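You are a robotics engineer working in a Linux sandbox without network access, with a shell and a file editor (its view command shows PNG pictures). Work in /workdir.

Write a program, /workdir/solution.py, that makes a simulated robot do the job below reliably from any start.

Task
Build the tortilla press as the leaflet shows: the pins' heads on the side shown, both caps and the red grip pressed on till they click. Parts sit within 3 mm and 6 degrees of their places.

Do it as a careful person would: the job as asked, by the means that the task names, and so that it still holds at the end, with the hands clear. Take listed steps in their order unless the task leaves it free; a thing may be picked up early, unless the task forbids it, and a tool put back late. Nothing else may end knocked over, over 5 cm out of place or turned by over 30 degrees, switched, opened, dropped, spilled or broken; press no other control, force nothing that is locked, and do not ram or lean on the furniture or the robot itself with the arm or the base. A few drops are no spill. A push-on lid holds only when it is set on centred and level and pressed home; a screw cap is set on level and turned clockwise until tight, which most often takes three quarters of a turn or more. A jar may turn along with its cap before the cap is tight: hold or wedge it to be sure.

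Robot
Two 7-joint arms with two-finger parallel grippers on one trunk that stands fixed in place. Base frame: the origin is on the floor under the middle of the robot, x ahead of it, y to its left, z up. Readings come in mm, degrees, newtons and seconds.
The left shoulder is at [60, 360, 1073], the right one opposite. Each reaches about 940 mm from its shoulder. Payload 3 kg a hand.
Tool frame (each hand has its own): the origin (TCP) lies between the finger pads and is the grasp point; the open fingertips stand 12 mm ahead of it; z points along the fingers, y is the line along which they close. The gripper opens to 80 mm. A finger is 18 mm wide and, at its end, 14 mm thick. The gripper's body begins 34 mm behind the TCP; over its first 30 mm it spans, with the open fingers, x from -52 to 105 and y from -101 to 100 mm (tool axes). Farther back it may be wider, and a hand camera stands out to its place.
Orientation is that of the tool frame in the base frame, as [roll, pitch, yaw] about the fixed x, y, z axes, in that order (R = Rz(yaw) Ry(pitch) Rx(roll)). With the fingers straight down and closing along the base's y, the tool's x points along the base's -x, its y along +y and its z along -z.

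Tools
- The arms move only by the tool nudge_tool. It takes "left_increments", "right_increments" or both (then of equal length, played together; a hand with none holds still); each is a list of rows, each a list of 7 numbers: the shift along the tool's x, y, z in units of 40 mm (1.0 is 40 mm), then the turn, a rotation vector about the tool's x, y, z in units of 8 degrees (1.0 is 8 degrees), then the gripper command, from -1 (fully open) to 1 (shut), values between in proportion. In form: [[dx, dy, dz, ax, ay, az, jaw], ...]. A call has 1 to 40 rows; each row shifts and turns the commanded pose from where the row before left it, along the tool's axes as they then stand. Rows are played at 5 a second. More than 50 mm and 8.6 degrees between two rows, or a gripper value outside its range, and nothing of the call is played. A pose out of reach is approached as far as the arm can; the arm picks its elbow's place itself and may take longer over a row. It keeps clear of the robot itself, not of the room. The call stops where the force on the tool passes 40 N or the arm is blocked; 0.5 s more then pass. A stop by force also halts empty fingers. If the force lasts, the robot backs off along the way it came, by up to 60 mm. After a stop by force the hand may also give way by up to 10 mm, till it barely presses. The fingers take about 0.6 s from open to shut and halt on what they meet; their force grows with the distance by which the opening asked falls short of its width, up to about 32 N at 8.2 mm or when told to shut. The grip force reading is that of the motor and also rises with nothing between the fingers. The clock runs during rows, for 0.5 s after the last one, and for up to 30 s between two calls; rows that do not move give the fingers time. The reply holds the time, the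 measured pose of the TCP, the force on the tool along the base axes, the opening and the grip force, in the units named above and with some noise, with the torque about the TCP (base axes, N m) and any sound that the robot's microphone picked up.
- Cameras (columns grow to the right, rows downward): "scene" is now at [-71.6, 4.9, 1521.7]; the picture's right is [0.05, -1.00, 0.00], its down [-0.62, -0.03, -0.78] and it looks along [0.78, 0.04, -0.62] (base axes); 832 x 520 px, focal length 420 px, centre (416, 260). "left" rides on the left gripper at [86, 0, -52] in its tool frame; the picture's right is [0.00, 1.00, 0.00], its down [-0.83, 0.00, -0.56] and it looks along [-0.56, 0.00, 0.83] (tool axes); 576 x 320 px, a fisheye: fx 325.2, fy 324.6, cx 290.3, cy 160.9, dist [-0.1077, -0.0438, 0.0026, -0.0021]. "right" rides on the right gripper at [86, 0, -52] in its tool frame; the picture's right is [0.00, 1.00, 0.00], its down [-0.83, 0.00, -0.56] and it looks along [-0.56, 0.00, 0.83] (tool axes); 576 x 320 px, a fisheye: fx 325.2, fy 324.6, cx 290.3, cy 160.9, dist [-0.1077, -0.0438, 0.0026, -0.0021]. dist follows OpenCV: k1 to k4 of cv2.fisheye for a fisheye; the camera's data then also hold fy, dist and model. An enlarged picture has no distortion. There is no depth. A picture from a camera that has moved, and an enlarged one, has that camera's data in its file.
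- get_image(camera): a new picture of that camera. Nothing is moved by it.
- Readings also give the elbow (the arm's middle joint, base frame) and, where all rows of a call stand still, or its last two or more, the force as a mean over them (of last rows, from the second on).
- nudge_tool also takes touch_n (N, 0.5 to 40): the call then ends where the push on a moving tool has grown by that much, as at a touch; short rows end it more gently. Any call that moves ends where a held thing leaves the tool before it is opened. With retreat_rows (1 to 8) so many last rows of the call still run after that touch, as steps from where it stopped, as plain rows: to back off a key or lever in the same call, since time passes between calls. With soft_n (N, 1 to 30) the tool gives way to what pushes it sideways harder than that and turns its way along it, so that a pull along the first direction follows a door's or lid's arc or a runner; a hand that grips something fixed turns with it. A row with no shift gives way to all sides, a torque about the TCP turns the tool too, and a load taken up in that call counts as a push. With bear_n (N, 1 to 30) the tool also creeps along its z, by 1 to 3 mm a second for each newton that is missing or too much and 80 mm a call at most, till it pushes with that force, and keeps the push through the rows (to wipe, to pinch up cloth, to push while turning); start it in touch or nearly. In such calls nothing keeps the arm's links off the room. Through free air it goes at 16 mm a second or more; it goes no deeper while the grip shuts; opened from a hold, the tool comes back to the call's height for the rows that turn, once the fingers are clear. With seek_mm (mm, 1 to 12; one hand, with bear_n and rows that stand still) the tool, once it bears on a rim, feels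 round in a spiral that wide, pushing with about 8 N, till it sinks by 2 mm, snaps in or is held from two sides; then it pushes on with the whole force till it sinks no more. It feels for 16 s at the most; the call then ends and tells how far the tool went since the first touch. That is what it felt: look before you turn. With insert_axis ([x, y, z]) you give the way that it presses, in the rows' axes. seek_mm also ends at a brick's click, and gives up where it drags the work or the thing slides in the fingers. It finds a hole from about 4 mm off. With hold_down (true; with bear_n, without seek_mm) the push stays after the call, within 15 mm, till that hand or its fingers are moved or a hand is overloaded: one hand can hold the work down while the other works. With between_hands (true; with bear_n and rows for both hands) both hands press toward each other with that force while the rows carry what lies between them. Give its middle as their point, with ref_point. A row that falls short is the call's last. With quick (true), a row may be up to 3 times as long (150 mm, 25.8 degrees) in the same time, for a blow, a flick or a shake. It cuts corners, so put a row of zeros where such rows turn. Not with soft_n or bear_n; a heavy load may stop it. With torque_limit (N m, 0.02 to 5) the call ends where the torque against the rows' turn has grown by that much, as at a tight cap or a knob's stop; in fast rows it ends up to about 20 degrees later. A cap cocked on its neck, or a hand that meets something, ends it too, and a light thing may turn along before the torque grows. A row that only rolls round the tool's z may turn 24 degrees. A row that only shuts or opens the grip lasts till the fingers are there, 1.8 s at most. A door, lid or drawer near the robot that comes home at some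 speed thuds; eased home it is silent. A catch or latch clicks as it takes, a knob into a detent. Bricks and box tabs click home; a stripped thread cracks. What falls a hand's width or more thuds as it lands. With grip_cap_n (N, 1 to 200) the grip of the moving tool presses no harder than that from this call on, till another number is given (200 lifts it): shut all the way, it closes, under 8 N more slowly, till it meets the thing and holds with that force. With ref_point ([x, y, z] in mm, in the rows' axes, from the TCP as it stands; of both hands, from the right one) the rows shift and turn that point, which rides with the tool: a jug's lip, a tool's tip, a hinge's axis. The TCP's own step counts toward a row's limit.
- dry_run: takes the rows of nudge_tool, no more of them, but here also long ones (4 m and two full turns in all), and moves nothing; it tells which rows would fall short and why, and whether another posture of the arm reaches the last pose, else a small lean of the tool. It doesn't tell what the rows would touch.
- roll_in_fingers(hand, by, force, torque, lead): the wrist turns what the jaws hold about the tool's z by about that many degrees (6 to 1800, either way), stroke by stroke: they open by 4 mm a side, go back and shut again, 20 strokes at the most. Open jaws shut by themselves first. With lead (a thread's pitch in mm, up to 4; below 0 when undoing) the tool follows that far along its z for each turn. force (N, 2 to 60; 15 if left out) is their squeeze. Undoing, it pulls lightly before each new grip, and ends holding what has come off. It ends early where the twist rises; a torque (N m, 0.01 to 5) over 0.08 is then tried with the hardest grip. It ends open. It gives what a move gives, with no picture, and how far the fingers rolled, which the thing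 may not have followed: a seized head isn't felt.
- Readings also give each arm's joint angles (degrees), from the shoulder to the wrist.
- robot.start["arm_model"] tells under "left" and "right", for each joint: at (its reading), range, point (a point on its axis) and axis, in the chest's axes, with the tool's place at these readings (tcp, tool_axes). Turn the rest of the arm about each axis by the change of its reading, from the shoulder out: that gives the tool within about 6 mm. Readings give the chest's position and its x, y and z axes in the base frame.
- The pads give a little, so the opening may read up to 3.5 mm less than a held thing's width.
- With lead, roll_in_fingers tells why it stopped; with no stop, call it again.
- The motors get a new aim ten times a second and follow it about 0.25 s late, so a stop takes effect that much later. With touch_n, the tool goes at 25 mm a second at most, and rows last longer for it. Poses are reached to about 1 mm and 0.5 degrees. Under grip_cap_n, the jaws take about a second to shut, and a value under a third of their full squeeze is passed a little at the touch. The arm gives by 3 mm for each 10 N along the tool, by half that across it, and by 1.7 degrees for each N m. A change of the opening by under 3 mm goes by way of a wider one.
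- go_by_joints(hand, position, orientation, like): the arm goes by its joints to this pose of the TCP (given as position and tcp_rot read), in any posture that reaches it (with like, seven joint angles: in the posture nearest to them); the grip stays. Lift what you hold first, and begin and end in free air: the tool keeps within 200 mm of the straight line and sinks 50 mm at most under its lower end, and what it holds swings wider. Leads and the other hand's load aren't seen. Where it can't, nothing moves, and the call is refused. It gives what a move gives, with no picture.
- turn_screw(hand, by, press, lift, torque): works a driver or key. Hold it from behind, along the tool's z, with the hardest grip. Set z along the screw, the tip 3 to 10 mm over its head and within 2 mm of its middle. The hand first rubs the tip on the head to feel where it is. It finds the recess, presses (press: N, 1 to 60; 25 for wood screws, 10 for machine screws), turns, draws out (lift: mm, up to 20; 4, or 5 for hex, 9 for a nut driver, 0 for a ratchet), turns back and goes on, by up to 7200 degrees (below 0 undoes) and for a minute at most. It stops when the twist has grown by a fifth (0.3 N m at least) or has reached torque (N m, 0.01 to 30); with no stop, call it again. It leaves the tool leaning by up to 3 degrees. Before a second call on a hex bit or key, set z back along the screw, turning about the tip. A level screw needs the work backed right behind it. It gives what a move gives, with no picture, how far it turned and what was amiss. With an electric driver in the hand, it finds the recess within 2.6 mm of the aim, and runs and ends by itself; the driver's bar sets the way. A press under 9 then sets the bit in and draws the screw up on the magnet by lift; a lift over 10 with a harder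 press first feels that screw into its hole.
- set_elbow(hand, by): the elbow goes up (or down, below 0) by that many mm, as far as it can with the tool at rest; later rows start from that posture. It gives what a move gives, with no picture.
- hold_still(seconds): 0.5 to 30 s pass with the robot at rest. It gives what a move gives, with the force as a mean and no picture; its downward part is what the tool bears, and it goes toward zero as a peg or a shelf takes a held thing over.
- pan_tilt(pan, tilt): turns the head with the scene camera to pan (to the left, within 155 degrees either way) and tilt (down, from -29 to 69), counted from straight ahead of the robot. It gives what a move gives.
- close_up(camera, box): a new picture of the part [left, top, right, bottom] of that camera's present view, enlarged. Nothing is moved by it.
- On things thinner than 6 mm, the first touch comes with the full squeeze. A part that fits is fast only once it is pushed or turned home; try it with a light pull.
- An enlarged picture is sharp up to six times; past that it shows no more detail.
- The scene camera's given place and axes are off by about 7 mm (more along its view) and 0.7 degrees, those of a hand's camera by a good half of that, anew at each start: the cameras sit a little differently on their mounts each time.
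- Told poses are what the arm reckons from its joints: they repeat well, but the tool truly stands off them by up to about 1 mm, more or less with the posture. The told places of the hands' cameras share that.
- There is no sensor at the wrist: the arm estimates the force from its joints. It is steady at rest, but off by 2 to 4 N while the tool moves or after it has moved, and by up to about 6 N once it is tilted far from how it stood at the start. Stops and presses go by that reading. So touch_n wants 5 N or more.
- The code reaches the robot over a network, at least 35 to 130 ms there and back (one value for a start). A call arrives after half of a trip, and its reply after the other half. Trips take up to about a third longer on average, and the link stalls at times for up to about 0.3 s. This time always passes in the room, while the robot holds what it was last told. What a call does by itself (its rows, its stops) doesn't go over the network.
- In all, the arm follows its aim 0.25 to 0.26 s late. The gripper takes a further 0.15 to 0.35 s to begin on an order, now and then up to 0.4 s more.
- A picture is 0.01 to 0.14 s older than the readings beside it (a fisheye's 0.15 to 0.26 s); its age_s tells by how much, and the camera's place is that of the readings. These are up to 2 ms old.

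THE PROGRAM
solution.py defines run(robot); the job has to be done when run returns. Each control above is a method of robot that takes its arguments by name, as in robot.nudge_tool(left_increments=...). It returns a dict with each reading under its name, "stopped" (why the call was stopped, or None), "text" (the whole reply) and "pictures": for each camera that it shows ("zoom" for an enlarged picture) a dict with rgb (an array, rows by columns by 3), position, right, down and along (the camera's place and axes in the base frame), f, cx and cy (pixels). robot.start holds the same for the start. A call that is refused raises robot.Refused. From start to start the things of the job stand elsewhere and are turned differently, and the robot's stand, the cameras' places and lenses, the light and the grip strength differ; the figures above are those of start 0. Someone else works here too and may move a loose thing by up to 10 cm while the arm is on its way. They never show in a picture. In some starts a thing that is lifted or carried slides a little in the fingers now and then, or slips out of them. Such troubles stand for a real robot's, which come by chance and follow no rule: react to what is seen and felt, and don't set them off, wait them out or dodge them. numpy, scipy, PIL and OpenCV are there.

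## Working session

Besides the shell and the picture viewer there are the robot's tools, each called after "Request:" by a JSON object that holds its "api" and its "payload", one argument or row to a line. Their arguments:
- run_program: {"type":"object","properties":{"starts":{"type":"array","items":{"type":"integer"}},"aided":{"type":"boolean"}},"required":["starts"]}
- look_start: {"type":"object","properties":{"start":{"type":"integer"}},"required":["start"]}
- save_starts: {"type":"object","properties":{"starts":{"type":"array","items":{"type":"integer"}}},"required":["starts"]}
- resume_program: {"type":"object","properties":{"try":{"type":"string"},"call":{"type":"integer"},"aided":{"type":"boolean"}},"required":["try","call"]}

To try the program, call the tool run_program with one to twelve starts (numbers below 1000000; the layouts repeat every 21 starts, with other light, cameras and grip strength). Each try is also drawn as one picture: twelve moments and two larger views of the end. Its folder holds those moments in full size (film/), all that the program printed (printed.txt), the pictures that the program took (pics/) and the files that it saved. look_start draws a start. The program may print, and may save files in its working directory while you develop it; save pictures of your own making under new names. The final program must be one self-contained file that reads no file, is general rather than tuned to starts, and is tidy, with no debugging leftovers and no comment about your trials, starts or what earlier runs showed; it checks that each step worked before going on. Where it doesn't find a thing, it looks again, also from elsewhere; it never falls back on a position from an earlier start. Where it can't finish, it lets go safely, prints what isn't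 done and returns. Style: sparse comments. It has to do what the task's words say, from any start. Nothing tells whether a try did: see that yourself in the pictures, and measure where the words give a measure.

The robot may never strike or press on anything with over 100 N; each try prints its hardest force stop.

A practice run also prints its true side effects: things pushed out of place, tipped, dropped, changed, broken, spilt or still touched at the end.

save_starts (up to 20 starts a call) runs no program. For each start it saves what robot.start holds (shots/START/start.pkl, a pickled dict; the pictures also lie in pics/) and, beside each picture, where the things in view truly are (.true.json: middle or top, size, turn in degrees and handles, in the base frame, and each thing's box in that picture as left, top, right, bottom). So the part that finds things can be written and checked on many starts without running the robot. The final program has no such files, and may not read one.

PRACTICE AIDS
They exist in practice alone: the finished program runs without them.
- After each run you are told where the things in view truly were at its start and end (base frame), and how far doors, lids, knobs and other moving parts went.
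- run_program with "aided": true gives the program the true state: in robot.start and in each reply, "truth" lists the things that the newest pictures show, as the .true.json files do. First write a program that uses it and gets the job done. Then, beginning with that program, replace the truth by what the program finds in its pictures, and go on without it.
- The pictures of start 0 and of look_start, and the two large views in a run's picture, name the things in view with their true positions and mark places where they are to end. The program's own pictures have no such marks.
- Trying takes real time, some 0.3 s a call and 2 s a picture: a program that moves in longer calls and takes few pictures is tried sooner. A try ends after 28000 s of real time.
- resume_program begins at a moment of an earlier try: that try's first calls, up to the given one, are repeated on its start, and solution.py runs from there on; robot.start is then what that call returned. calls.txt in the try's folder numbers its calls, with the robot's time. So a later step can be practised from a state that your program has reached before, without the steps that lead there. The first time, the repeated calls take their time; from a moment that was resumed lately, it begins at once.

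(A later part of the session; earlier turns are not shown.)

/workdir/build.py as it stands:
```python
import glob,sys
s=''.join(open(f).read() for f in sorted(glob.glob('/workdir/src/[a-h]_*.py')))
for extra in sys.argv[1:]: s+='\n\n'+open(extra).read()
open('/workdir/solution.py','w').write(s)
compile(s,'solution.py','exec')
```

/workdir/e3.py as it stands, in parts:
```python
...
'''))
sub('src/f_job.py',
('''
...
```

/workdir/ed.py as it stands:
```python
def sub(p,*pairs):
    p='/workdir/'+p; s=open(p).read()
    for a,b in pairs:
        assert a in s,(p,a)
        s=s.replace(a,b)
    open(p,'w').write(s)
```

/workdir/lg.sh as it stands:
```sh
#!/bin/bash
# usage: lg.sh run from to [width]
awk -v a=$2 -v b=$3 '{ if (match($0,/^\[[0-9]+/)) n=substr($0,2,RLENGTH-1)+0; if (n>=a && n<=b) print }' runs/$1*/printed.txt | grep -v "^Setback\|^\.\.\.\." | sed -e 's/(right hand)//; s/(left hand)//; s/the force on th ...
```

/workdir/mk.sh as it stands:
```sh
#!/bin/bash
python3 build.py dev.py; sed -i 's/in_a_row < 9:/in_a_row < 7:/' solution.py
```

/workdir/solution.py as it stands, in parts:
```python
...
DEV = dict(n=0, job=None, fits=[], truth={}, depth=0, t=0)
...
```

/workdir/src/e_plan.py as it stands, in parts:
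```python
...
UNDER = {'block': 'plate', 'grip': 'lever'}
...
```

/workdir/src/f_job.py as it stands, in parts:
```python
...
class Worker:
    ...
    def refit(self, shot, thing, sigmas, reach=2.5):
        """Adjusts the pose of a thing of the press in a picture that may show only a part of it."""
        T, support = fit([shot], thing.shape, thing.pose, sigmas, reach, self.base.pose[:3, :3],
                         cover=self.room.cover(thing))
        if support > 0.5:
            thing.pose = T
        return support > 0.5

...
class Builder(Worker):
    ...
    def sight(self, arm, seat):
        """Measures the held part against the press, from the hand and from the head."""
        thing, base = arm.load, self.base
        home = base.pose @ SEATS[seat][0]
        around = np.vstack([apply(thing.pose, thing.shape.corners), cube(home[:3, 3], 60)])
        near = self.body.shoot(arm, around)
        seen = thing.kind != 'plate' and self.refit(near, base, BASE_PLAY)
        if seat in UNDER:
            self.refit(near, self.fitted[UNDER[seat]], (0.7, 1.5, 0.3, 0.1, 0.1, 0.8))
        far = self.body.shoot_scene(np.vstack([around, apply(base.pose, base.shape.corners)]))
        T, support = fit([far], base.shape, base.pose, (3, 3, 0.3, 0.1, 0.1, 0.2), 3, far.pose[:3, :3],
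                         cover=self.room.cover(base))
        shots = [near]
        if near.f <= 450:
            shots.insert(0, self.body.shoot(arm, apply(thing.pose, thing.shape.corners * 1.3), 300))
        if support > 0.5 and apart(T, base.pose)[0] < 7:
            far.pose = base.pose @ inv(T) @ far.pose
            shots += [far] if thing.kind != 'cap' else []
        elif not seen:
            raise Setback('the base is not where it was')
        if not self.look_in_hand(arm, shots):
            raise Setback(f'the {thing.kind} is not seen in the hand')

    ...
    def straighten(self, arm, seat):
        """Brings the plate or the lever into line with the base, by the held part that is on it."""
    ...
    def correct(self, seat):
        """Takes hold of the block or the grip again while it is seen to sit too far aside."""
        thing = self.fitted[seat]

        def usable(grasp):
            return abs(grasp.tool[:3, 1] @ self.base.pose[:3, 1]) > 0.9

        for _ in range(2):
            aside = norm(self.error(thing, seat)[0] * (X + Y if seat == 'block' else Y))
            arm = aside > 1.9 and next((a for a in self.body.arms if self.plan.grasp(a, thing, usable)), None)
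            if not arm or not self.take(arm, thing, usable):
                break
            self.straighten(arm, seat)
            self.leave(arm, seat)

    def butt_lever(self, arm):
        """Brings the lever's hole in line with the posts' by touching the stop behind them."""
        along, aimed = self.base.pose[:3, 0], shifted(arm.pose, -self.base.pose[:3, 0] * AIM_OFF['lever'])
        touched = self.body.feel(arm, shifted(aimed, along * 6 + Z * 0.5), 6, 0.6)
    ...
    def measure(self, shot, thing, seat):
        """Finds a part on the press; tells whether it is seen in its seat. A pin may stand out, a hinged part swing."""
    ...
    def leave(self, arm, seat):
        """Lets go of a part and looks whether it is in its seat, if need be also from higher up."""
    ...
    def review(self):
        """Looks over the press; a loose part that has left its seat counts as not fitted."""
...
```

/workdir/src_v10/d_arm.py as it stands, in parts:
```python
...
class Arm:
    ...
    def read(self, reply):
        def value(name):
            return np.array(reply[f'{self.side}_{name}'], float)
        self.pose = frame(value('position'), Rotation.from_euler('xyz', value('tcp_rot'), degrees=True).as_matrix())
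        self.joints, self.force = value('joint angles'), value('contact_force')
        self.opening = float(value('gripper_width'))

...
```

```bash
cd /workdir && ./lg.sh 049 538 705 190 | grep -v "match\|fit " | head -150
```

```text
[539 1078s] hold_still
[539 1078s] STEP grip cpu 1
[539 1078s] review
[539 1078s] locate base
[540 1086s] inspect left base 25 0.7
[543 1086s] -> [648.6 92.4 915.5] 0.4 err [0.5 1.2 1.7] yaw 0 tilt 0
[543 1086s] measure plate plate
[543 1086s] error plate True [ 1.3 -1.7 -0. ] 0.5415502139504463 err [-0. 1.3 0.1] yaw -0 tilt 0 | base err [0.5 1.2 1.7] yaw 0 tilt 0
[543 1086s] measure pin low pin
[543 1086s] error low pin True [ 0.2 -0.7 0. ] 2.132631947269809 err [-0.3 0.7 1.1] yaw 1 tilt 90 | base err [0.5 1.2 1.7] yaw 0 tilt 0
[543 1086s] measure cap low cap
[543 1086s] error low cap True [-0.2 -0.8 -0.1] 2.5722502440680532 err [-1.2 0.2 0.8] yaw 1 tilt 90 | base err [0.5 1.2 1.7] yaw 0 tilt 0
[543 1086s] measure block block
[543 1086s] error block True [ 1.4 -2. 0. ] 0.041064952451655375 err [-0.2 1.6 0.3] yaw 0 tilt 0 | base err [0.5 1.2 1.7] yaw 0 tilt 0
[543 1086s] measure lever lever
[543 1086s] error lever True [-0.5 -0.5 0. ] 0.6934767348493595 err [0.3 1.5 0.5] yaw -2 tilt 90 | base err [0.5 1.2 1.7] yaw 0 tilt 0
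[543 1086s] measure pin high pin
[543 1086s] error high pin True [-1.1 0.7 -0.4] 0.8089577976220512 err [-1.4 2.5 1.2] yaw 1 tilt 90 | base err [0.5 1.2 1.7] yaw 0 tilt 0
[543 1086s] measure cap high cap
[543 1086s] error high cap True [ 2.1 0.3 -0.1] 0.27267861552065276 err [2.5 1.7 1.4] yaw 0 tilt 90 | base err [0.5 1.2 1.7] yaw 0 tilt 0
[543 1086s] correct block
[545 1098s] inspect left block 14
[546 1098s] -> [703.5 89.3 983.8] -179.7 err [-0.5 0.3 0.8] yaw 0 tilt 0
[547 1101s] inspect left block 5
[548 1101s] -> [703.5 89.6 983.6] -179.6 err [-0.5 0.6 0.6] yaw 0 tilt 0
[551 1106s] nudge 11 t8 l [703.8 89.2 990.7] F[ 2.5 -0.1 1.9] w71.6 
[553 1110s] straighten left block
[554 1113s] nudge 9 t8 l [702.1 93.4 990.4] F[ 2.5 -3.5 0.9] w55.6 
[555 1113s] nudge 1 t8 l [702.1 93.5 990.4] F[ 2.4 -3.6 0.9] w55.6 
[556 1115s] nudge 2 t8 l [702.2 93.4 991.7] F[ 1.9 -1.1 -0.2] w55.6 
[557 1116s] nudge 2 t8 l [702.3 92.6 990.6] F[1.6 0.8 0.9] w55.6 
[557 1116s] let_go left base 70
[560 1121s] measure block block
[560 1121s] error block True [1. 1.1 0. ] 0.0662836384647942 err [0.5 0.4 0.5] yaw 0 tilt 0 | base err [-0.4 -0.1 1.9] yaw 1 tilt 0
[560 1121s] pick right grip
[562 1132s] inspect right grip 14
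[563 1132s] -> [ 584.4 -158.8 929. ] -8.7 err [ 0.4 -0.8 0. ] yaw 0 tilt 90
[564 1134s] inspect right grip 5
[565 1134s] -> [ 584.3 -158.7 929.4] -8.7 err [ 0.3 -0.7 0.4] yaw 0 tilt 90
[568 1140s] nudge 11 t8 r [ 579.9 -158. 930.4] F[-1. 0.3 1.3] w44.0 
[572 1146s] holds grip w 27.3 [-5.7 -0. 1.9] joints [ 5.7 10.2 15.8 124.6 -3.6 45.1 32.4]
[572 1146s] press
[572 1146s] slide_in right grip -3 -5.5
[574 1156s] sight right grip
[577 1156s] in base [-45.4 -4. 0.5] r[ 0. -0.1 1.1] err [-0.5 -0.1 1. ] yaw 18 tilt 90 | base err [1. 0.2 1.7] yaw 0 tilt 0
[580 1162s] nudge 24 t8 r [ 463.4 88.4 1011.2] F[-3.6 -0.3 0.4] w27.3 stopped in row 10 : TOUCH
[582 1164s] sight right grip
[585 1164s] in base [-43.6 -3.1 0.1] r[ 0.5 -0.4 1.2] err [-0.4 -0.1 0.5] yaw 22 tilt 90 | base err [1.3 0.4 1.7] yaw 0 tilt 0
[589 1171s] nudge 24 t8 r [ 463.6 88. 1010.7] F[-2.2 0.6 -0.2] w27.3 stopped in row 10 : TOUCH
[591 1173s] sight right grip
[594 1173s] in base [-43.6 -2.2 0.8] r[0. 0. 0.7] err [-0.4 -0.5 1.2] yaw 28 tilt 90 | base err [1.5 0.2 1.7] yaw 0 tilt 0
[599 1181s] nudge 24 t8 r [ 463.5 87.4 1011.7] F[-3.5 -0.3 0.5] w27.3 stopped in row 9 : TOUCHc
[601 1183s] sight right grip
[604 1183s] in base [-43.2 -2.4 0.1] r[-0. -0. 0.7] err [0.1 0.1 1.3] yaw 31 tilt 90 | base err [1.5 0. 1.7] yaw 0 tilt 0
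[609 1191s] nudge 24 t8 r [ 463.3 88. 1008.2] F[-3.2 -1.3 -0.6] w27.3 stopped in row 9 : TOUCHc
[611 1193s] sight right grip
[614 1193s] in base [-43.1 -3.9 -0. ] r[0.4 0.2 0.5] err [-0.1 -0.4 1. ] yaw -42 tilt 90 | base err [ 1.2 -0.1 1.6] yaw 0 tilt 0
[620 1202s] nudge 24 t8 r [ 463.4 88.7 1010.9] F[-3.6 -0.2 -1.5] w27.3 stopped in row 10 : TOUCH
[622 1204s] sight right grip
[625 1204s] in base [-43.5 -2.9 0. ] r[-0.1 0.4 0.3] err [-0.5 -0.2 1.2] yaw 10 tilt 89 | base err [1.3 0.1 1.7] yaw 0 tilt 0
[628 1210s] nudge 24 t8 r [ 463.3 86.2 1010.6] F[-2.4 -0.4 0.9] w27.3 stopped in row 10 : TOUCH
[630 1212s] sight right grip
[633 1212s] in base [-43.6 -2.3 -0.2] r[ 0. -0.2 0.2] err [-0.5 0.2 0.8] yaw -14 tilt 90 | base err [1.4 0. 1.7] yaw 0 tilt 0
[640 1222s] nudge 24 t8 r [ 463.2 87.4 1012.4] F[-1.8 -0.4 0.6] w27.3 stopped in row 10 : TOUCH
[642 1224s] sight right grip
[645 1224s] in base [-43.3 -3.1 0.3] r[0.2 0.2 0.8] err [-0.2 -0.6 0.3] yaw 40 tilt 90 | base err [1.4 0. 1.7] yaw 0 tilt 0
[648 1230s] nudge 24 t8 r [ 463.3 87.3 1007.7] F[-2.3 -0.5 -0.1] w27.3 stopped in row 10 : TOUCH
[649 1231s] SETBACK the grip does not go in
[649 1231s] free_hands
[650 1233s] put_down right
[653 1247s] nudge 18 t6 r [591.4 -78.5 931.3] F[-2.6 -0.6 1.9] w27.3 stopped in row 18 : TOUCH
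[654 1248s] let_go right
[656 1252s] let_go right
[659 1259s] overview
[663 1259s] top 915.7 front 500.0 right -406.0
[663 1259s] leaflet [768.4 395.8 917.2] 1 
[663 1259s] base [649.6 91.2 915.5] 0 err [1.4 0. 1.7] yaw 0 tilt 0
[663 1259s] plate [632.9 91.1 948. ] 1 err [ 1.9 -1. 0. ] yaw -0 tilt 0
[663 1259s] block [704.3 92.5 983.4] -180 err [1.3 0.5 0.4] yaw 0 tilt 0
[663 1259s] lever [ 638.1 90.3 1009.4] 1 err [ 0.1 -5.7 0.4] yaw -13 tilt 90
[663 1259s] grip [595. -75. 929.7] 45 err [0. 0. 0.7] yaw 0 tilt 90
[663 1259s] rest [ 832.7 -164.8 915.7] 50 
[663 1259s] cap [ 756.4 135.5 1009.5] -90 err [2.4 1.5 1.5] yaw 0 tilt 90
[663 1259s] cap [539.7 133.1 977.6] -89 err [ 0.7 -0.9 0.6] yaw -0 tilt 90
[663 1259s] pin [540.5 86.9 977.8] 91 err [ 1.5 -1.5 0.8] yaw 1 tilt 90
[663 1259s] pin [ 753.4 89.7 1009.3] 91 err [-0.6 1.3 1.3] yaw 1 tilt 90
[663 1259s] review
[663 1259s] locate base
[664 1264s] inspect left base 25 0.7
[667 1264s] -> [648.3 91.8 915.4] 0.4 err [0.3 0.6 1.6] yaw 0 tilt 0
[667 1264s] measure plate plate
[667 1264s] error plate True [ 0.8 1.2 -0. ] 0.39836287286979727 err [0.2 0.7 0. ] yaw -0 tilt 0 | base err [0.3 0.6 1.6] yaw 0 tilt 0
[667 1264s] measure pin low pin
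[667 1264s] error low pin True [ 0.9 -0.4 0.1] 1.9289566642258544 err [ 1. -0.6 1.1] yaw 0 tilt 90 | base err [0.3 0.6 1.6] yaw 0 tilt 0
[667 1264s] measure cap low cap
[667 1264s] error low cap True [-0.6 -0.3 -0.1] 2.7990845854540893 err [-0.7 0.1 0.7] yaw 0 tilt 90 | base err [0.3 0.6 1.6] yaw 0 tilt 0
[667 1264s] measure block block
[667 1264s] error block True [0.5 1.7 0. ] 0.7651617781266571 err [-0.4 1.7 0.2] yaw 1 tilt 0 | base err [0.3 0.6 1.6] yaw 0 tilt 0
[667 1264s] measure lever lever
[667 1264s] error lever True [0.6 5.8 0. ] 2.5164431131178175 err [0.1 1.3 0.5] yaw -16 tilt 90 | base err [0.3 0.6 1.6] yaw 0 tilt 0
[667 1264s] measure pin high pin
[667 1264s] error high pin True [-2. 0.7 -0.5] 0.9970995904907312 err [-2.4 2. 0.9] yaw 1 tilt 90 | base err [0.3 0.6 1.6] yaw 0 tilt 0
[667 1264s] measure cap high cap
[667 1264s] error high cap True [ 2.8 0.1 -0. ] 0.6086520567573575 err [2. 2. 1.2] yaw 0 tilt 90 | base err [0.3 0.6 1.6] yaw 0 tilt 0
[667 1264s] STEP grip cpu 15
[667 1264s] review
[667 1264s] locate base
[668 1267s] inspect left base 25 0.7
[671 1267s] -> [648.4 92.1 915.6] 0.4 err [0.3 1. 1.8] yaw 0 tilt 0
[671 1267s] measure plate plate
[671 1267s] error plate True [ 0.6 1. -0. ] 0.5130728145881241 err [0.1 0.9 0.2] yaw -0 tilt 0 | base err [0.3 1. 1.8] yaw 0 tilt 0
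[671 1267s] measure pin low pin
[671 1267s] error low pin True [ 0.3 -0.3 0.1] 1.8015182448626674 err [ 0.6 -0.2 1.2] yaw 1 tilt 90 | base err [0.3 1. 1.8] yaw 0 tilt 0
[671 1267s] measure cap low cap
[671 1267s] error low cap True [-0.6 -0.4 -0.2] 3.0740508842482295 err [-0.7 0.3 0.7] yaw 0 tilt 90 | base err [0.3 1. 1.8] yaw 0 tilt 0
[671 1267s] measure block block
[671 1267s] error block True [0.1 1.7 0. ] 0.9182049218901952 err [-0.7 2. 0.4] yaw 1 tilt 0 | base err [0.3 1. 1.8] yaw 0 tilt 0
[671 1267s] measure lever lever
[671 1267s] error lever True [0.3 5.7 0. ] 2.523741567858077 err [-0.1 1.4 0.6] yaw -16 tilt 90 | base err [0.3 1. 1.8] yaw 0 tilt 0
[671 1267s] measure pin high pin
[671 1267s] error high pin True [-0.9 0.6 -0.5] 1.1113193117199902 err [-1.3 2.2 1.1] yaw 2 tilt 90 | base err [0.3 1. 1.8] yaw 0 tilt 0
[671 1267s] measure cap high cap
[671 1267s] error high cap True [ 1.6 0.1 -0.2] 0.15840843608532854 err [1. 2.4 1.2] yaw 0 tilt 90 | base err [0.3 1. 1.8] yaw 0 tilt 0
[671 1267s] correct block
[671 1267s] pick right grip
[673 1277s] inspect right grip 14
[674 1277s] -> [595.2 -74.6 929.4] 45.0 err [0.2 0.4 0.4] yaw -0 tilt 90
[675 1279s] inspect right grip 5
[676 1279s] -> [595.6 -74.7 929.5] 44.9 err [0.6 0.3 0.5] yaw -0 tilt 90
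[679 1285s] nudge 11 t8 r [592.3 -77.9 931.3] F[-1.7 -1.5 -0.6] w44.0 
[682 1290s] holds grip w 27.3 [-4.7 0. 1.7] joints [ 9.2 18.1 19.7 114. -7.7 49.2 -11.5]
[682 1290s] press
[682 1290s] slide_in right grip -3 -5.5
[683 1298s] sight right grip
[686 1298s] in base [-44.1 13.2 1.3] r[-0.1 -0. -2.3] err [-0.3 0.2 1. ] yaw -5 tilt 90 | base err [1.1 0.3 1.9] yaw 0 tilt 0
[687 1301s] sight right grip
[690 1301s] in base [-34.5 13.5 0. ] r[-0. -0. -2.7] err [ 0.2 -0.3 0.7] yaw -5 tilt 90 | base err [0.9 0.2 1.9] yaw 0 tilt 0
[691 1307s] nudge 24 t8 r [ 489.5 103.2 1011.1] F[-2. -0.1 1.6] w27.3 
[692 1310s] nudge 11 t7 r [ 492. 103. 1011.2] F[-2.9 -1. 1.3] w27.3 stopped in row 11 : TOUCH heard: snap
[694 1312s] straighten right grip
[695 1317s] nudge 20 t8 r [ 490.3 91.9 1011.5] F[-2.4 2.6 0.7] w27.3 
[696 1318s] nudge 5 t8 r [ 490.2 90.6 1011.5] F[-1.9 3.7 0.1] w27.5 
[696 1318s] let_go right base 70
[699 1322s] measure grip grip
[699 1322s] error grip True [-1.8 0.1 -0.2] 0.2797098866874854 err [ 0.1 -0.4 0.4] yaw 35 tilt 90 | base err [ 1.1 -0.1 1.9] yaw 0 tilt 0
[699 1322s] correct grip
[699 1322s] review
[699 1322s] locate base
[701 1330s] inspect left base 25 0.7
[704 1330s] -> [648.6 91.6 915.4] 0.4 err [0.7 0.4 1.6] yaw 0 tilt 0
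```

```bash
cd /workdir && ./lg.sh 049 556 606 190 | grep "fit \|nudge\|in base" | head -60; python3 - <<'E'
import re
print(open('/workdir/runs/049_start5/calls.txt').read().split('\n')[556:590])
E
```

```text
[556 1115s] nudge 2 t8 l [702.2 93.4 991.7] F[ 1.9 -1.1 -0.2] w55.6 
[557 1116s] nudge 2 t8 l [702.3 92.6 990.6] F[1.6 0.8 0.9] w55.6 
[560 1121s] fit refit base [560] 0.79 moved [-1. -1.5 0.2] [-0.2 0.1 0.1]
[560 1121s] fit refit block [560] 0.89 moved [ 0.2 -0.2 -0.2] [-0.2 0.2 0. ]
[568 1140s] nudge 11 t8 r [ 579.9 -158. 930.4] F[-1. 0.3 1.3] w44.0 
[575 1156s] fit refit base [575] 0.78 moved [ 1.5 0.3 -0.2] [ 0. -0. -0.1]
[575 1156s] fit refit lever [575] 0.27 moved [ 0. -0.2 -0. ] [-0. -0. 0.1]
[576 1156s] fit sight base [576] 0.65 moved [-0.7 0.6 -0. ] [ 0. -0. 0.]
[577 1156s] fit best_fit grip [577, 575, 576] 0.83 moved [ 0.3 -0.1 -0.3] [-0.8 -0.2 -0.3]
[577 1156s] fit best_fit grip [577, 575, 576] 0.83 moved [ 0.3 -0.1 -0.3] [-0.8 -0.2 -0.3]
[577 1156s] fit best_fit grip [577, 575, 576] 0.46 moved [-0.1 -0.4 0.8] [-1.1 1. 0.3]
[577 1156s] in base [-45.4 -4. 0.5] r[ 0. -0.1 1.1] err [-0.5 -0.1 1. ] yaw 18 tilt 90 | base err [1. 0.2 1.7] yaw 0 tilt 0
[580 1162s] nudge 24 t8 r [ 463.4 88.4 1011.2] F[-3.6 -0.3 0.4] w27.3 stopped in row 10 : TOUCH
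[583 1164s] fit refit base [583] 0.80 moved [ 0.3 0.2 -0.1] [ 0. -0. 0.]
[583 1164s] fit refit lever [583] 0.26 moved [ 0. -0.3 0. ] [0. 0. 0.1]
[584 1164s] fit sight base [584] 0.65 moved [-0.6 0.8 -0. ] [ 0. -0. -0.]
[585 1164s] fit best_fit grip [585, 583, 584] 0.88 moved [ 0. -0.1 -0.1] [ 0. -0.1 -0.3]
[585 1164s] fit best_fit grip [585, 583, 584] 0.89 moved [ 0.1 -0.1 1.5] [ 0. 3.8 -0.3]
[585 1164s] fit best_fit grip [585, 583, 584] 0.55 moved [-1.4 0.3 -0.8] [-0.2 -3.3 -0.9]
[585 1164s] in base [-43.6 -3.1 0.1] r[ 0.5 -0.4 1.2] err [-0.4 -0.1 0.5] yaw 22 tilt 90 | base err [1.3 0.4 1.7] yaw 0 tilt 0
[589 1171s] nudge 24 t8 r [ 463.6 88. 1010.7] F[-2.2 0.6 -0.2] w27.3 stopped in row 10 : TOUCH
[592 1173s] fit refit base [592] 0.84 moved [ 0.2 -0.1 0. ] [ 0. -0. 0.]
[592 1173s] fit refit lever [592] 0.36 moved [ 0. -0.2 -0. ] [ 0. -0. 0.1]
[593 1173s] fit sight base [593] 0.64 moved [-0.7 0.9 -0. ] [ 0. -0. -0.]
[594 1173s] fit best_fit grip [594, 592, 593] 0.81 moved [ 0. -0.1 -0. ] [-0. -0. -0.3]
[594 1173s] fit best_fit grip [594, 592, 593] 0.81 moved [ 0. -0.1 -0. ] [-0. -0. -0.3]
[594 1173s] fit best_fit grip [594, 592, 593] 0.49 moved [-0.1 0.4 -1.9] [-0.6 -2.9 -1. ]
[594 1173s] in base [-43.6 -2.2 0.8] r[0. 0. 0.7] err [-0.4 -0.5 1.2] yaw 28 tilt 90 | base err [1.5 0.2 1.7] yaw 0 tilt 0
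[599 1181s] nudge 24 t8 r [ 463.5 87.4 1011.7] F[-3.5 -0.3 0.5] w27.3 stopped in row 9 : TOUCHc
[602 1183s] fit refit base [602] 0.89 moved [ 0.1 -0.2 -0. ] [ 0. -0. -0.]
[602 1183s] fit refit lever [602] 0.32 moved [-0. -0.2 0. ] [0. 0. 0.1]
[603 1183s] fit sight base [603] 0.67 moved [-0.9 0.9 -0. ] [ 0. -0. -0.]
[604 1183s] fit best_fit grip [604, 602, 603] 0.86 moved [ 0. -0.1 -0.1] [ 0. -0.1 -0.2]
[604 1183s] fit best_fit grip [604, 602, 603] 0.86 moved [ 0. -0.1 -0.1] [ 0. -0.1 -0.2]
[604 1183s] fit best_fit grip [604, 602, 603] 0.51 moved [-0.2 0.3 -2. ] [-0.1 -3.3 -0.9]
[604 1183s] in base [-43.2 -2.4 0.1] r[-0. -0. 0.7] err [0.1 0.1 1.3] yaw 31 tilt 90 | base err [1.5 0. 1.7] yaw 0 tilt 0
['557 1116.2 s nudge_tool', '558 1118.6 s nudge_tool', '559 1121.2 s nudge_tool', '560 1121.3 s close_up', '561 1128.2 s nudge_tool', '562 1131.5 s nudge_tool', '563 1131.7 s close_up', '564 1133.9 s nudge_tool', '565 1134.0 s close_up', '566 1135.9 s nudge_tool', '567 1136.9 s nudge_tool', '568 1139.8 s nudge_tool', '569 1140.8 s nudge_tool', '570 1142.8 s nudge_tool', '571 1144.0 s nudge_tool', '572 1146.0 s nudge_tool', '573 1155.0 s nudge_tool', '574 1156.0 s nudge_tool', '575 1156.1 s close_up', '576 1156.3 s close_up', '577 1156.5 s close_up', '578 1158.2 s nudge_tool', '579 1159.3 s nudge_tool', '580 1161.9 s nudge_tool', '581 1163.1 s nudge_tool', '582 1164.1 s nudge_tool', '583 1164.2 s close_up', '584 1164.5 s close_up', '585 1164.7 s close_up', '586 1166.2 s nudge_tool', '587 1167.3 s nudge_tool', '588 1168.3 s nudge_tool', '589 1170.9 s nudge_tool', '590 1172.1 s nudge_tool']
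```

```bash
cd /workdir && grep -h -A3 "sight .* grip" runs/04[2-8]*/printed.txt | grep "fit refit lever" | awk '{print $7}' | sort | uniq -c | tr '\n' ';'; echo; grep -h -A3 "sight .* block" runs/04[2-8]*/printed.txt | grep "fit refit plate" | awk '{print $7}' | sort | uniq -c | tr '\n' ';'
```

```text
      1 0.00;      1 0.69;      1 0.73;      2 0.80;      1 0.84;      3 0.85;      1 0.89;      2 0.91;      1 0.96;
      1 0.70;      1 0.72;      1 0.73;      1 0.74;      1 0.77;      2 0.79;      2 0.80;      1 0.81;      2 0.82;      5 0.83;      1 0.84;      6 0.86;      1 0.87;      2 0.88;      1 0.90;      1 0.91;
```

```bash
cd /workdir && grep -B2 -A1 "fit refit lever.* 0.00 " runs/04[2-8]*/printed.txt | cut -c1-170 | head; python3 - <<'E'
from ed import sub
sub('src/f_job.py',
("""        if seat in UNDER:
            self.refit(near, self.fitted[UNDER[seat]], (0.7, 1.5, 0.3, 0.1, 0.1, 0.8))
""","""        if seat in UNDER and not self.refit(near, self.fitted[UNDER[seat]], (0.7, 1.5, 0.3, 0.1, 0.1, 0.8)):
            self.measure(near, self.fitted[UNDER[seat]], UNDER[seat])
"""),
("""            self.straighten(arm, seat)
            self.leave(arm, seat)

    def butt_lever""","""            self.straighten(arm, seat)
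            self.leave(arm, seat)
            if seat == 'block' and 'lever' in self.fitted:
                self.review()

    def butt_lever"""))
E
./mk.sh; sed -n 1,400p src/c_room.py
```

```text
runs/046_start17/printed.txt-[370 722s] sight right grip
runs/046_start17/printed.txt-[371 722s]   fit refit base [371] 0.85 moved [ 1.4 -1.   0.4] [0.  0.1 0.1]
runs/046_start17/printed.txt:[371 722s]   fit refit lever [371] 0.00 moved [0. 0. 0.] [ 0. -0.  0.]
runs/046_start17/printed.txt-[372 722s]   fit sight base [372] 0.28 moved [-2.   3.9  0. ] [ 0. -0.  0.]


# ---------------------------------------------------------------- the counter and what lies on it

COUNTER_HEIGHT, COUNTER_DEPTH = 915, 480
TINTS = {'base': 'brown', 'plate': 'brown', 'block': 'teal', 'lever': 'beech', 'grip': 'red', 'rest': 'beech',
         'cap': 'brass', 'pin': 'steel'}
# For a part that has fallen on others: the steps in which it is shifted and turned, and its greatest slant.
PROPPED = {'plate': (10, 9, 36), 'lever': (6, 6, 18), 'block': (3.5, 15, 45), 'grip': (4, 10, 40), 'pin': (3.5, 10, 40),
           'cap': (2, 15, 30)}
PIN_SLOTS = [frame((0, y, 14.7)) for y in (-28, 28)]


def stances(kind):
    """The ways in which a part can lie on a level face; the usual one comes first."""
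    usual = frame((0, 0, SHAPES[kind].height))
    return {'pin': [frame((0, 0, 7.4), rot(Y * 4))],
            'cap': [usual, frame((0, 0, 10), rot(Y * 90)), frame((0, 0, 10), rot(Y * -90))],
            'block': [usual, frame((0, 0, 20), rot(Y * 90)), frame((0, 0, 28), rot(X * 90))],
            'lever': [usual, frame((0, 0, 16), rot(X * 90))]}.get(kind, [usual])


def camera_pose(picture):
    axes = Rotation.from_matrix(np.c_[picture['right'], picture['down'], picture['along']]).as_matrix()
    return frame(picture['position'], axes)


class Room:
    """What is known of the counter and the things on it."""

    def __init__(self):
        kinds = ['leaflet', 'base', 'plate', 'block', 'lever', 'grip', 'rest', 'cap', 'cap', 'pin', 'pin']
        self.things = [Thing(kind) for kind in kinds]
        self.leaflet, self.base, self.plate, _, _, _, self.rest = self.things[:7]
        self.top, self.front, self.right = COUNTER_HEIGHT, None, None
        self.misses = []

    def known(self, *but):
        return [t for t in self.things if t.local is not None and t not in but]

    def others(self, thing):
        return [t for t in self.known(thing) if t.carrier is not thing]

    def floor_at(self, x, y):
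        """The height of what lies under a point: the counter, the base or the plate on it."""
        slabs = [t for t in (self.base, self.plate) if t.local is not None
                 and t.shape.solids[0].distance(apply(inv(t.pose), [[x, y, t.pose[2, 3] + 10]]))[0] < 0]
        return max([self.top] + [t.pose[2, 3] + t.shape.solids[0].hi[2] for t in slabs])

    def landings(self, thing, shifts, step):
        """A function for the moves that bring a pose, from each of these shifts, down on what lies there."""
        def cells(points):
            return np.round(points[:, :2] / 2).astype(np.int32)

        heights = np.full((1000, 1000), self.top, np.float32)
        solids = [apply(t.pose, s.edges[:, 0]) for t in self.others(thing) for s in t.shape.solids]
        for points in sorted(solids, key=lambda p: p[:, 2].max()):
            cv2.fillConvexPoly(heights, cv2.convexHull(cells(points + 1000 * Y)), points[:, 2].max())
        # The shifts are coarse, so a part may also have passed what it only just touches.
        reliefs = heights, cv2.erode(heights, np.ones((int(step + 2) | 1,) * 2))
        body = thing.shape.solids[0]
        faces = hull_points(*np.c_[body.lo, body.hi].ravel(), 13, 0)[:, :3]
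        surface = np.vstack([thinned(thing.shape.skin, 70), faces[body.distance(faces) < 1]])

        def moves(T):
            points = apply(T, surface).astype(np.float32)
            index = (cells(shifts) @ (1, 1000))[:, None] + cells(points + 1000 * Y) @ (1, 1000)
            drops = [(relief.take(index, mode='clip') - points[:, 2]).max(1) for relief in reliefs]
            return np.vstack([shifts + np.outer(drops[0], Z), (shifts + np.outer(drops[1], Z))[drops[1] < drops[0]]])
        return moves

    def is_propped(self, thing, T):
        """Whether a part that has been in a hand rests on something other than a floor."""
        x, y, z = apply(T, thing.shape.centre)
        heights = [apply(stance, thing.shape.centre)[2] for stance in stances(thing.kind)]
        return thing.handled and abs(z - self.floor_at(x, y) - heights).min() > 2.5

    def cover(self, thing, riders_only=False):
        """What may hide a thing, for any pose that it is tried in."""
        def shapes(T):
            return [(t.shape, T @ t.local if t.carrier is thing else t.pose) for t in self.known(thing)
                    if t.carrier is thing or not riders_only]
        return shapes

    def find_counter(self, shot):
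        """The front edge is the long line that has the widest blank stretch behind it; it ends at the right corner."""
        xs, ys = np.arange(330, 1000, 2.0), np.arange(550, -800, -2.0)
        strength = cv2.dilate(edge_maps(shot.from_above(shot.rgb, xs, ys, self.top))[4], np.ones((3, 1)))
        strength *= shot.inside(shot.project(grid(xs, ys, [self.top]))).reshape(strength.shape)
        rows, columns = np.indices(strength.shape, np.float32)
        sheared = np.array([shot.sample(strength, np.dstack([columns, rows + slope * ys / 2]))
                            for slope in np.linspace(-0.06, 0.06, 31)])
        lines = np.percentile(sheared[..., ys > -300], 25, axis=2)
        marked = np.r_[np.flatnonzero(lines.max(0) > 0.25), len(xs)]
        if len(marked) < 2 or np.diff(marked).max() < 100:
            raise Setback('the edge of the counter is not in view')
        last = marked[np.diff(marked).argmax()]
        near = slice(max(last - 5, 0), last + 1)
        slope, row = np.unravel_index(sheared[:, near][..., ys > -300].mean(2).argmax(), lines[:, near].shape)
        line = sheared[slope, near][row]
        self.front, self.right = xs[near][row], ys[np.where(ys > -200, 0, line - 0.2).cumsum().argmax()]
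        if self.right < ys[-1] + 80:
            raise Setback('the end of the counter is not in view')

    def settle(self, shots, thing, T, reach, slack=1.0):
        """Fits the pose of a thing that lies on something; slack is how well its height is known."""
        slack, tilt = (4, 4) if self.is_propped(thing, T) else (slack, 2.5 if thing.kind == 'pin' else 0.3)
        return fit(shots, thing.shape, T, (10, 10, slack, tilt, tilt, 5), reach, cover=self.cover(thing))

    def match(self, shot, thing, guess, reach, turn, slack=1.0):
        """The best pose near a guess, and a merit from 0 to 1."""
        shape = thing.shape
        step = max(min(shape.radius / 9, 4.5) * (1 if reach > 12 else 0.6), 1.5 / shot.scale(guess[None, :3, 3]))
        yaws = spread(turn, min(np.degrees(1.3 * step / shape.radius), 8))
        shifts = grid(spread(reach, step), spread(reach, step), [0])
        found = search(shot, shape, [turned(guess, Z * a) for a in yaws], shifts, step,
                       self.cover(thing, turn > 20))

        def best_of(starts, blur):
            fits = ((self.settle([shot], thing, T, blur, slack), score) for score, T in starts)
            return max(((T, np.sqrt(score * support)) for (T, support), score in fits), key=lambda f: f[1])

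        top = found[0][0]
        T, merit = best_of([f for f in found if f[0] >= 0.8 * top], step)
        if thing.kind == 'pin' and merit < 0.7 and 3 < turn < 30:
            # The shaft mirrors the counter, so that its edges may be fainter than others beside it.
            fan = [turned(T, Z * a, apply(T, X * -40)) for a in (-12, -8, -4, 0, 4, 8, 12)]
            T, merit = best_of([(top, U) for U in [guess, *fan]], 1.2)
        return T, merit

    def match_propped(self, shot, thing, point, slanted):
        """The best pose near the line of sight to a point for a part that has fallen on others, and its merit."""
        shape, ray = thing.shape, point - shot.pose[:3, 3]
        step, angle, slant = PROPPED[thing.kind]
        tips = grid(spread(slant, angle), spread(slant, angle), [0])
        tips = rot(tips[(abs(tips[:, :2]).min(1) <= angle) & (tips.any(1) == slanted)])
        turns = [rot(Z * yaw) @ tip @ stance[:3, :3]
                 for yaw in range(0, 360, angle) for tip in tips for stance in stances(thing.kind)]
        reach, ahead = 0.35 * shape.radius + 9, unit(ray * (X + Y))
        shifts = grid(spread(reach - 60 * ray @ ahead / ray[2], step), spread(reach, step))
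        shifts = shifts @ [ahead, np.cross(Z, ahead)]
        guesses = [frame(point - R @ shape.centre, R) for R in turns]
        best, play = (guesses[0], 0), (10, 10, 3, 5, 5, 5) if slanted else (10, 10, 0.5, 0.5, 0.5, 5)
        for _, T in search(shot, shape, guesses, shifts, step, keep=6, landings=self.landings(thing, shifts, step)):
            T, merit = self.match(shot, thing, fit([shot], shape, T, play, step, cover=self.cover(thing))[0], 2, 1)
            if self.is_plausible(shot, thing, T):
                best = max(best, (T, merit - 0.04 * slanted), key=lambda b: b[1])
        return best

    def reconsider(self, shot, thing, reach, slack):
        """As match, but for a thing seen only from afar: it may lie the other way round, on another side or aslant."""
        T, shape = thing.pose, thing.shape
        middle, whole = apply(T, shape.centre), reach > shape.radius / 8

        def better(found, handicap=0.0):
            return found if found[1] - handicap > best[1] else best

        best = self.match(shot, thing, T, reach, reach, slack)
        if whole and thing.kind != 'lever':
            reverse = turned(T, (T[:3, 2] if thing.kind == 'cap' else Z) * 180, middle)
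            best = better(self.match(shot, thing, reverse, max(reach, shape.radius / 4), reach, slack))
        if best[1] < 0.65 and len(stances(thing.kind)) > 1:
            spot = level(*middle[:2], self.floor_at(*middle[:2]))
            best = better(max((self.match(shot, thing, spot @ stance, reach, 180, slack)
                               for stance in stances(thing.kind)), key=lambda found: found[1]), 0.08)
        for slanted in (False, True) if thing.handled and whole else ():
            if best[1] < (0.7 if slanted or not self.is_propped(thing, best[0]) else 1):
                best = better(self.match_propped(shot, thing, middle, slanted))
        if whole and thing.kind == 'lever':
            reverse = self.match(shot, thing, best[0] @ frame(X * 28, rot(Z * 180)), 5, 1, slack)
            if self.stub_seen(shot, thing, reverse[0]) > self.stub_seen(shot, thing, best[0]) + 0.15:
                return reverse
        return best

    def stub_seen(self, shot, lever, T):
        """From above, only the steel stub tells the lever's ends apart."""
        cover = [(lever.shape, T), *self.cover(lever)(T)]
        return fit([shot], SHAPES['stub'], T, [0.3] * 6, 1, cover=lambda _: cover)[1]

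    def spots(self, shot, thing, z, tint, count=4):
        """Where the picture has the colour of a thing, apart from the things that are accounted for."""
        free = np.ones(shot.rgb.shape[:2], np.float32)
        for other in self.others(thing):
            for solid in other.shape.solids:
                outline = cv2.convexHull(shot.project(apply(other.pose, solid.edges[:, 0])).astype(np.int32))
                if solid.colour in (None, tint) or (tint == 'steel' and not thing.handled):
                    cv2.fillConvexPoly(free, outline, 0)
                elif tint == 'steel':
                    cv2.polylines(free, [outline], True, 0, 3)
        xs, ys = self.front + np.arange(0, COUNTER_DEPTH, 2.0), np.arange(self.right, 900, 2.0)
        view = shot.from_above(shot.rgb, xs, ys, z)
        heat = likeness(chroma(view) - shot.grey, tint)
        heat *= shot.from_above(cv2.erode(free, np.ones((7, 7)), borderValue=0), xs, ys, z)
        edgy = np.max(edge_maps(view), 0)
        heat *= edgy if thing.kind == 'pin' else np.minimum(cv2.GaussianBlur(edgy, (0, 0), 12) * 25, 1)
        heat = cv2.GaussianBlur(heat, (0, 0), thing.shape.radius / 5, borderType=cv2.BORDER_CONSTANT)
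        for _ in range(count):
            i, j = np.unravel_index(heat.argmax(), heat.shape)
            yield xs[i], ys[j]
            cv2.circle(heat, (int(j), int(i)), int(thing.shape.radius / 2.5 + 4), 0, -1)

    def is_plausible(self, shot, thing, T):
        """Whether a pose is in view, before the wall and clear of the other things."""
        middle = apply(T, thing.shape.centre)
        if middle[0] > self.front + COUNTER_DEPTH or not shot.inside(shot.project(middle)):
            return False
        return all(t.shape.distance(apply(inv(t.pose) @ T, thing.shape.skin)).min() > -7
                   and norm(t.pose[:3, 3] - T[:3, 3]) > 16 for t in self.others(thing))

    def guesses(self, shot, thing):
        """Poses to start from when a thing could be anywhere, each with how far to shift and turn it."""
        if thing.kind == 'leaflet':
            for y in range(0, 800, 160):
                yield level(self.front + 285, y, self.top), 90, 4
            return
        if thing.kind == 'pin' and self.rest.local is not None:
            for slot in PIN_SLOTS:
                yield self.rest.pose @ slot, 6, 4
        for stance in stances(thing.kind):
            height = apply(stance, thing.shape.centre)[2] if thing.shape.radius < 100 else 25
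            for x, y in self.spots(shot, thing, self.top + height, TINTS[thing.kind]):
                yield level(x, y, self.top) @ stance, 0.35 * thing.shape.radius + 9, 180
        if thing.kind in ('cap', 'pin', 'block', 'grip'):
            for slab, stance in itertools.product((self.plate, self.base), stances(thing.kind)):
                if slab.local is not None:
                    z = slab.pose[2, 3] + slab.shape.solids[0].hi[2]
                    for x, y in self.spots(shot, thing, z + stance[2, 3], TINTS[thing.kind]):
                        if abs(self.floor_at(x, y) - z) < 1:
                            yield level(x, y, z) @ stance, 0.35 * thing.shape.radius + 9, 180

    def candidates(self, shot, thing, slack):
        """Poses with their merits. A part that has been in a hand may have fallen on others."""
        z, tints = self.top + 35, [TINTS.get(thing.kind)] + ['beech'] * (thing is self.plate)
        spots = [self.spots(shot, thing, z, tint, 3) for tint in tints if thing.handled]
        points = [np.array([x, y, z]) for ranked in zip(*spots) for x, y in ranked]
        yield from (self.match_propped(shot, thing, point, False) for point in points)
        yield from (self.match(shot, thing, *guess, slack) for guess in self.guesses(shot, thing))
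        yield from (self.match_propped(shot, thing, point, True) for point in points[:2])

    def times_missed(self, thing, T):
        return sum(kind == thing.kind and norm(point - T[:3, 3]) < 10 for kind, point in self.misses)

    def find(self, shot, thing, slack, close=False):
        """Looks for a thing all over a picture, but not where closer looks have missed it time and again."""
        best, before = (None, 0.45), thing.local
        thing.lose()
        if thing is self.rest and not any(t.kind == 'pin' for t in self.known()):
            thing.shape = SHAPES['full rest']
        for T, merit in self.candidates(shot, thing, slack):
            if merit > best[1] and self.is_plausible(shot, thing, T) and self.times_missed(thing, T) < 2 + close:
                best = T, merit
            if best[1] > (0.55 if thing.kind == 'pin' else 0.68):
                break
        thing.shape = SHAPES[thing.kind]
        thing.local = before if best[0] is None and thing in (self.base, self.leaflet) else best[0]
        return best[0] is not None

    def survey(self, shot, slack=0.25):
        """Confirms where the loose things were, and looks all over the counter for those that are not there."""
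        loose = [t for t in self.things if t.carrier is None]
        if self.plate.handled and self.plate.local is None:
            self.find(shot, self.plate, slack)  # It may hide much of the base.
        lost = [t for t in loose if t.local is None]
        for thing in [t for t in loose if t not in lost]:
            T, merit = self.match(shot, thing, thing.pose, 8, 3, slack)
            if merit < 0.52 or self.times_missed(thing, T) > 1:
                lost.append(thing)
            elif apart(T, thing.pose)[0] > 8:
                thing.pose = T
        for thing in lost:
            if thing not in (self.base, self.leaflet):
                thing.lose()
        for thing in sorted(lost, key=self.things.index):
            self.find(shot, thing, slack)

    def rest_under(self, pin):
        """The pose of the rest as a pin in one of its slots has it; None if the pin lies elsewhere."""
        poses = (level(*pin.pose[:2, 3], self.top + slot[2, 3], yaw_of(pin.pose)) @ inv(slot) for slot in PIN_SLOTS)
        return next((T for T in poses if self.rest.local is not None and max(apart(T, self.rest.pose)) < 10), None)

    def on_rest(self):
        return [t for t in self.known() if t.kind == 'pin' and self.rest_under(t) is not None]

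    def register(self, shot, seen):
        """The error in the pose of the scene camera, from where its picture puts the base and where that truly is."""
        T, _ = fit([shot], self.base.shape, seen, (6, 6, 9, 0.6, 0.6, 0.6), 2, shot.pose[:3, :3],
                   self.base.pose, shot.pose[:3, 3], self.cover(self.base))
        return inv(shot.pose) @ self.base.pose @ inv(T) @ shot.pose
```

Request:
{"api": "resume_program", "payload": {
  "try": "047_start5",
  "call": 538,
  "aided": true
}}

```text
start 5: the program ran to its end; ended at 1197 s after 60 calls; force stops 0; side effects: none; picture: runs/050_start5/film.png
truly, at the start (base frame, mm): press base middle [752.0, 78.0, 970.0], turned 1.0 degrees; top plate middle [645.0, 376.0, 940.0], turned -92.0 degrees; pressure block middle [645.0, 601.0, 930.0], turned -135.0 degrees; press lever middle [754.0, -52.0, 926.0], turned 179.0 degrees; pivot pin middle [811.0, -146.0, 930.0], turned 50.0 degrees; pivot pin middle [854.0, -182.0, 930.0], turned 50.0 degrees; lever grip middle [584.0, -158.0, 929.0], turned 171.0 degrees; pin cap middle [540.0, -86.0, 924.0], turned -16.0 degrees; pin cap middle [609.0, -309.0, 924.0], turned -29.0 degrees; tortilla press leaflet middle [861.0, 392.0, 1048.0], turned -89.0 degrees; pin rest middle [824.0, -174.0, 923.0], turned -130.0 degrees
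truly, at the end (base frame, mm): press base middle [648.0, 91.0, 970.0], turned 0.0 degrees; top plate middle [630.0, 92.0, 973.0], turned 1.0 degrees; pressure block middle [702.0, 92.0, 983.0], turned 0.0 degrees; press lever middle [638.0, 91.0, 1009.0], turned -2.0 degrees; pivot pin middle [754.0, 88.0, 1008.0], turned -180.0 degrees; pivot pin middle [539.0, 87.0, 977.0], turned 0.0 degrees; lever grip middle [496.0, 90.0, 1009.0], turned -45.0 degrees; pin cap middle [539.0, 134.0, 977.0], turned -179.0 degrees; pin cap middle [754.0, 134.0, 1008.0], turned -180.0 degrees
truly, parts that move: wrap drawer slides from 0 (shut) to 357 (open) mm: 0 at the start, 0 to 0 on the way, 0 at the end
press is built.
.......................................................................................................................................................................................................
.......................................................................................................................................................................................................
.......................................................................................................................................................................................................
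.......................................................................................................................................................................................................
.......................................................................................................................................................................................................
.......................................................................................................................................................................................................
.......................................................................................................................................................................................................
.......................................................................................................................................................................................................
.......................................................................................................................................................................................................
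.......................................................................................................................................................................................................
.......................................................................................................................................................................................................
.......................................................................................................................................................................................................

[598 1197s] END 8 [] pp 1.1 lp 0.2 lc 0.6 bb 0.6 ll 0.8 hp 1.1 hc 1.8 gg 0.3 cpu 8
```

```bash
cd /workdir; ./lg.sh 050 556 705 170 | grep -v "match\|fit " | grep "error lever\|error block\|error grip\|nudge\|in base\|SETB\|review\|correct" | head -50
```

```text
[556 1122s] nudge 5 t8 l [702. 93.6 995. ] F[ 2.9 -1.7 -1.9] w55.6 
[557 1123s] nudge 1 t8 l [702. 93.6 995. ] F[ 2.4 0.1 -2.5] w55.6 
[558 1124s] nudge 5 t8 l [702.3 92.2 994.9] F[ 2. 3.5 -3. ] w55.6 
[561 1129s] error block True [-0.7 0.9 0. ] 0.09034788172656484 err [-0.4 0.2 0.3] yaw 0 tilt 0 | base err [ 0.5 -0. 1.7] yaw 0 tilt 0
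[561 1129s] review
[565 1131s] error block True [-0.4 1.1 0. ] 0.4389978265918346 err [-0.1 1.4 0.2] yaw 1 tilt 0 | base err [0.3 0.9 1.7] yaw 0 tilt 0
[565 1131s] error lever True [-0.7 -0.1 0. ] 0.2782916532321063 err [0. 0.6 0.5] yaw 2 tilt 90 | base err [0.3 0.9 1.7] yaw 0 tilt 0
[575 1152s] nudge 11 t8 r [ 578.9 -158. 931.1] F[-0.4 -0.2 0. ] w44.0 
[583 1167s] in base [-44.2 0.3 0.2] r[ 0. -0.4 0.1] err [-0.1 -0.1 1. ] yaw 16 tilt 90 | base err [1.2 0.4 1.6] yaw 1 tilt 0
[585 1174s] nudge 24 t8 r [ 488.6 89. 1011. ] F[-2.1 0.9 -0.3] w27.3 
[586 1177s] nudge 10 t7 r [ 490.7 89.5 1011.1] F[-5. -0.9 0.4] w27.3 
[587 1178s] nudge 1 r [ 491.8 90. 1011.3] F[-6.1 -1.4 1. ] w27.3 heard: snap
[592 1184s] error grip True [-0.6 -0.8 -0.1] 0.3257483461947866 err [ 0.3 -0.4 0.4] yaw -44 tilt 90 | base err [1. 0.2 1.6] yaw 0 tilt 0
[592 1184s] correct grip
[592 1184s] review
[597 1192s] error block True [-0.1 1.5 0. ] 1.6194681406976474 err [0.2 1.9 0.3] yaw 2 tilt 0 | base err [0.4 1. 1.7] yaw 0 tilt 0
[597 1192s] error lever True [-0. -0.2 0. ] 0.32275999443359893 err [-0.3 0.6 0.5] yaw 3 tilt 90 | base err [0.4 1. 1.7] yaw 0 tilt 0
[597 1192s] error grip True [-0.2 -0.9 0.2] 0.9410241990111876 err [ 0.1 -0.2 0.8] yaw -44 tilt 90 | base err [0.4 1. 1.7] yaw 0 tilt 0
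```

```bash
cd /workdir && cp -r src src_v11 && printf '\n\n' > dev.cfg && ls hook.py 2>/dev/null; cat fk.sh; (time ./fk.sh -b) 2>&1 | tail -28 | cut -c1-160; python3 build.py; awk 'length>120{print FILENAME": "FNR}' solution.py; python3 -m pyflakes solution.py 2>&1 | head; python3 - <<'E'
import re,ast
s=open('/workdir/solution.py').read()
t=ast.parse(s)
names=set()
for n in ast.walk(t):
    if isinstance(n,(ast.FunctionDef,ast.ClassDef)): names.add(n.name)
    if isinstance(n,ast.Name) and isinstance(n.ctx,ast.Store): names.add(n.id)
    if isinstance(n,ast.Attribute) and isinstance(n.ctx,ast.Store): names.add(n.attr)
    if isinstance(n,ast.arg): names.add(n.arg)
    if isinstance(n,ast.alias): names.add((n.asname or n.name))
print([n for n in names if len(re.findall(r'\b'+re.escape(n)+r'\b',s))<2])
E
```

```text
#!/bin/bash
(python3 fake.py $1 0 1 2 3 4 5 6 7 8 9 > /tmp/fa.txt 2>&1 & python3 fake.py $1 10 11 12 13 14 15 16 17 18 19 > /tmp/fb.txt 2>&1; wait; cat /tmp/fa.txt /tmp/fb.txt | cut -c1-${2:-220} | awk '{k=$4; c[k]++; if ($1!="BAD" || c[k]%4==1) print}')
0 ok ['grip'] rows 2128 calls 196 cpu 14 front 502.0 gap/spare/j4 [62. 21. 50.] swings 3
1 ok ['grip'] rows 1930 calls 188 cpu 17 front 498.0 gap/spare/j4 [69. 12. 47.] swings 0
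2 ok ['grip'] rows 1986 calls 183 cpu 32 front 502.0 gap/spare/j4 [15. 20. 43.] swings 2
3 ok ['grip'] rows 1902 calls 173 cpu 20 front 504.0 gap/spare/j4 [20.  6. 39.] swings 2
4 ok ['grip'] rows 1819 calls 174 cpu 11 front 548.0 gap/spare/j4 [27.  9. 45.] swings 6
5 ok ['grip'] rows 1683 calls 161 cpu 8 front 500.0 gap/spare/j4 [16. 34. 54.] swings 4
6 ok ['grip'] rows 2168 calls 194 cpu 16 front 496.0 gap/spare/j4 [70. 10. 50.] swings 4
7 ok ['grip'] rows 1882 calls 173 cpu 10 front 502.0 gap/spare/j4 [28. 22. 48.] swings 4
8 ok ['grip'] rows 2055 calls 191 cpu 17 front 550.0 gap/spare/j4 [42. 16. 41.] swings 3
9 ok ['grip'] rows 2075 calls 185 cpu 14 front 508.0 gap/spare/j4 [29. 17. 53.] swings 4
10 ok ['grip'] rows 1796 calls 174 cpu 13 front 504.0 gap/spare/j4 [15. 12. 57.] swings 2
11 ok ['grip'] rows 2223 calls 202 cpu 33 front 506.0 gap/spare/j4 [14.  6. 49.] swings 5
12 ok ['grip'] rows 2036 calls 204 cpu 71 front 500.0 gap/spare/j4 [18. 24. 40.] swings 13
13 ok ['grip'] rows 1977 calls 185 cpu 14 front 602.0 gap/spare/j4 [44.  9. 43.] swings 4
14 ok ['grip'] rows 1982 calls 172 cpu 11 front 508.0 gap/spare/j4 [33. 21. 46.] swings 1
15 ok ['grip'] rows 1841 calls 174 cpu 11 front 502.0 gap/spare/j4 [33. 14. 61.] swings 3
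16 ok ['grip'] rows 1825 calls 175 cpu 13 front 508.0 gap/spare/j4 [68. 22. 50.] swings 1
17 ok ['grip'] rows 1872 calls 182 cpu 22 front 496.0 gap/spare/j4 [16. 20. 41.] swings 14
18 ok ['grip'] rows 1932 calls 176 cpu 14 front 502.0 gap/spare/j4 [32.  8. 35.] swings 4
19 ok ['grip'] rows 1953 calls 188 cpu 23 front 502.0 gap/spare/j4 [28. 14. 48.] swings 6

real	3m46.648s
user	6m22.601s
sys	0m0.317s
python3.13: No module named pyflakes
['run']
```

```bash
cd /workdir && cp solution.py sol_clean_051.py && grep -c "DEV\|hook\|pickle" solution.py
```

```text
0
```

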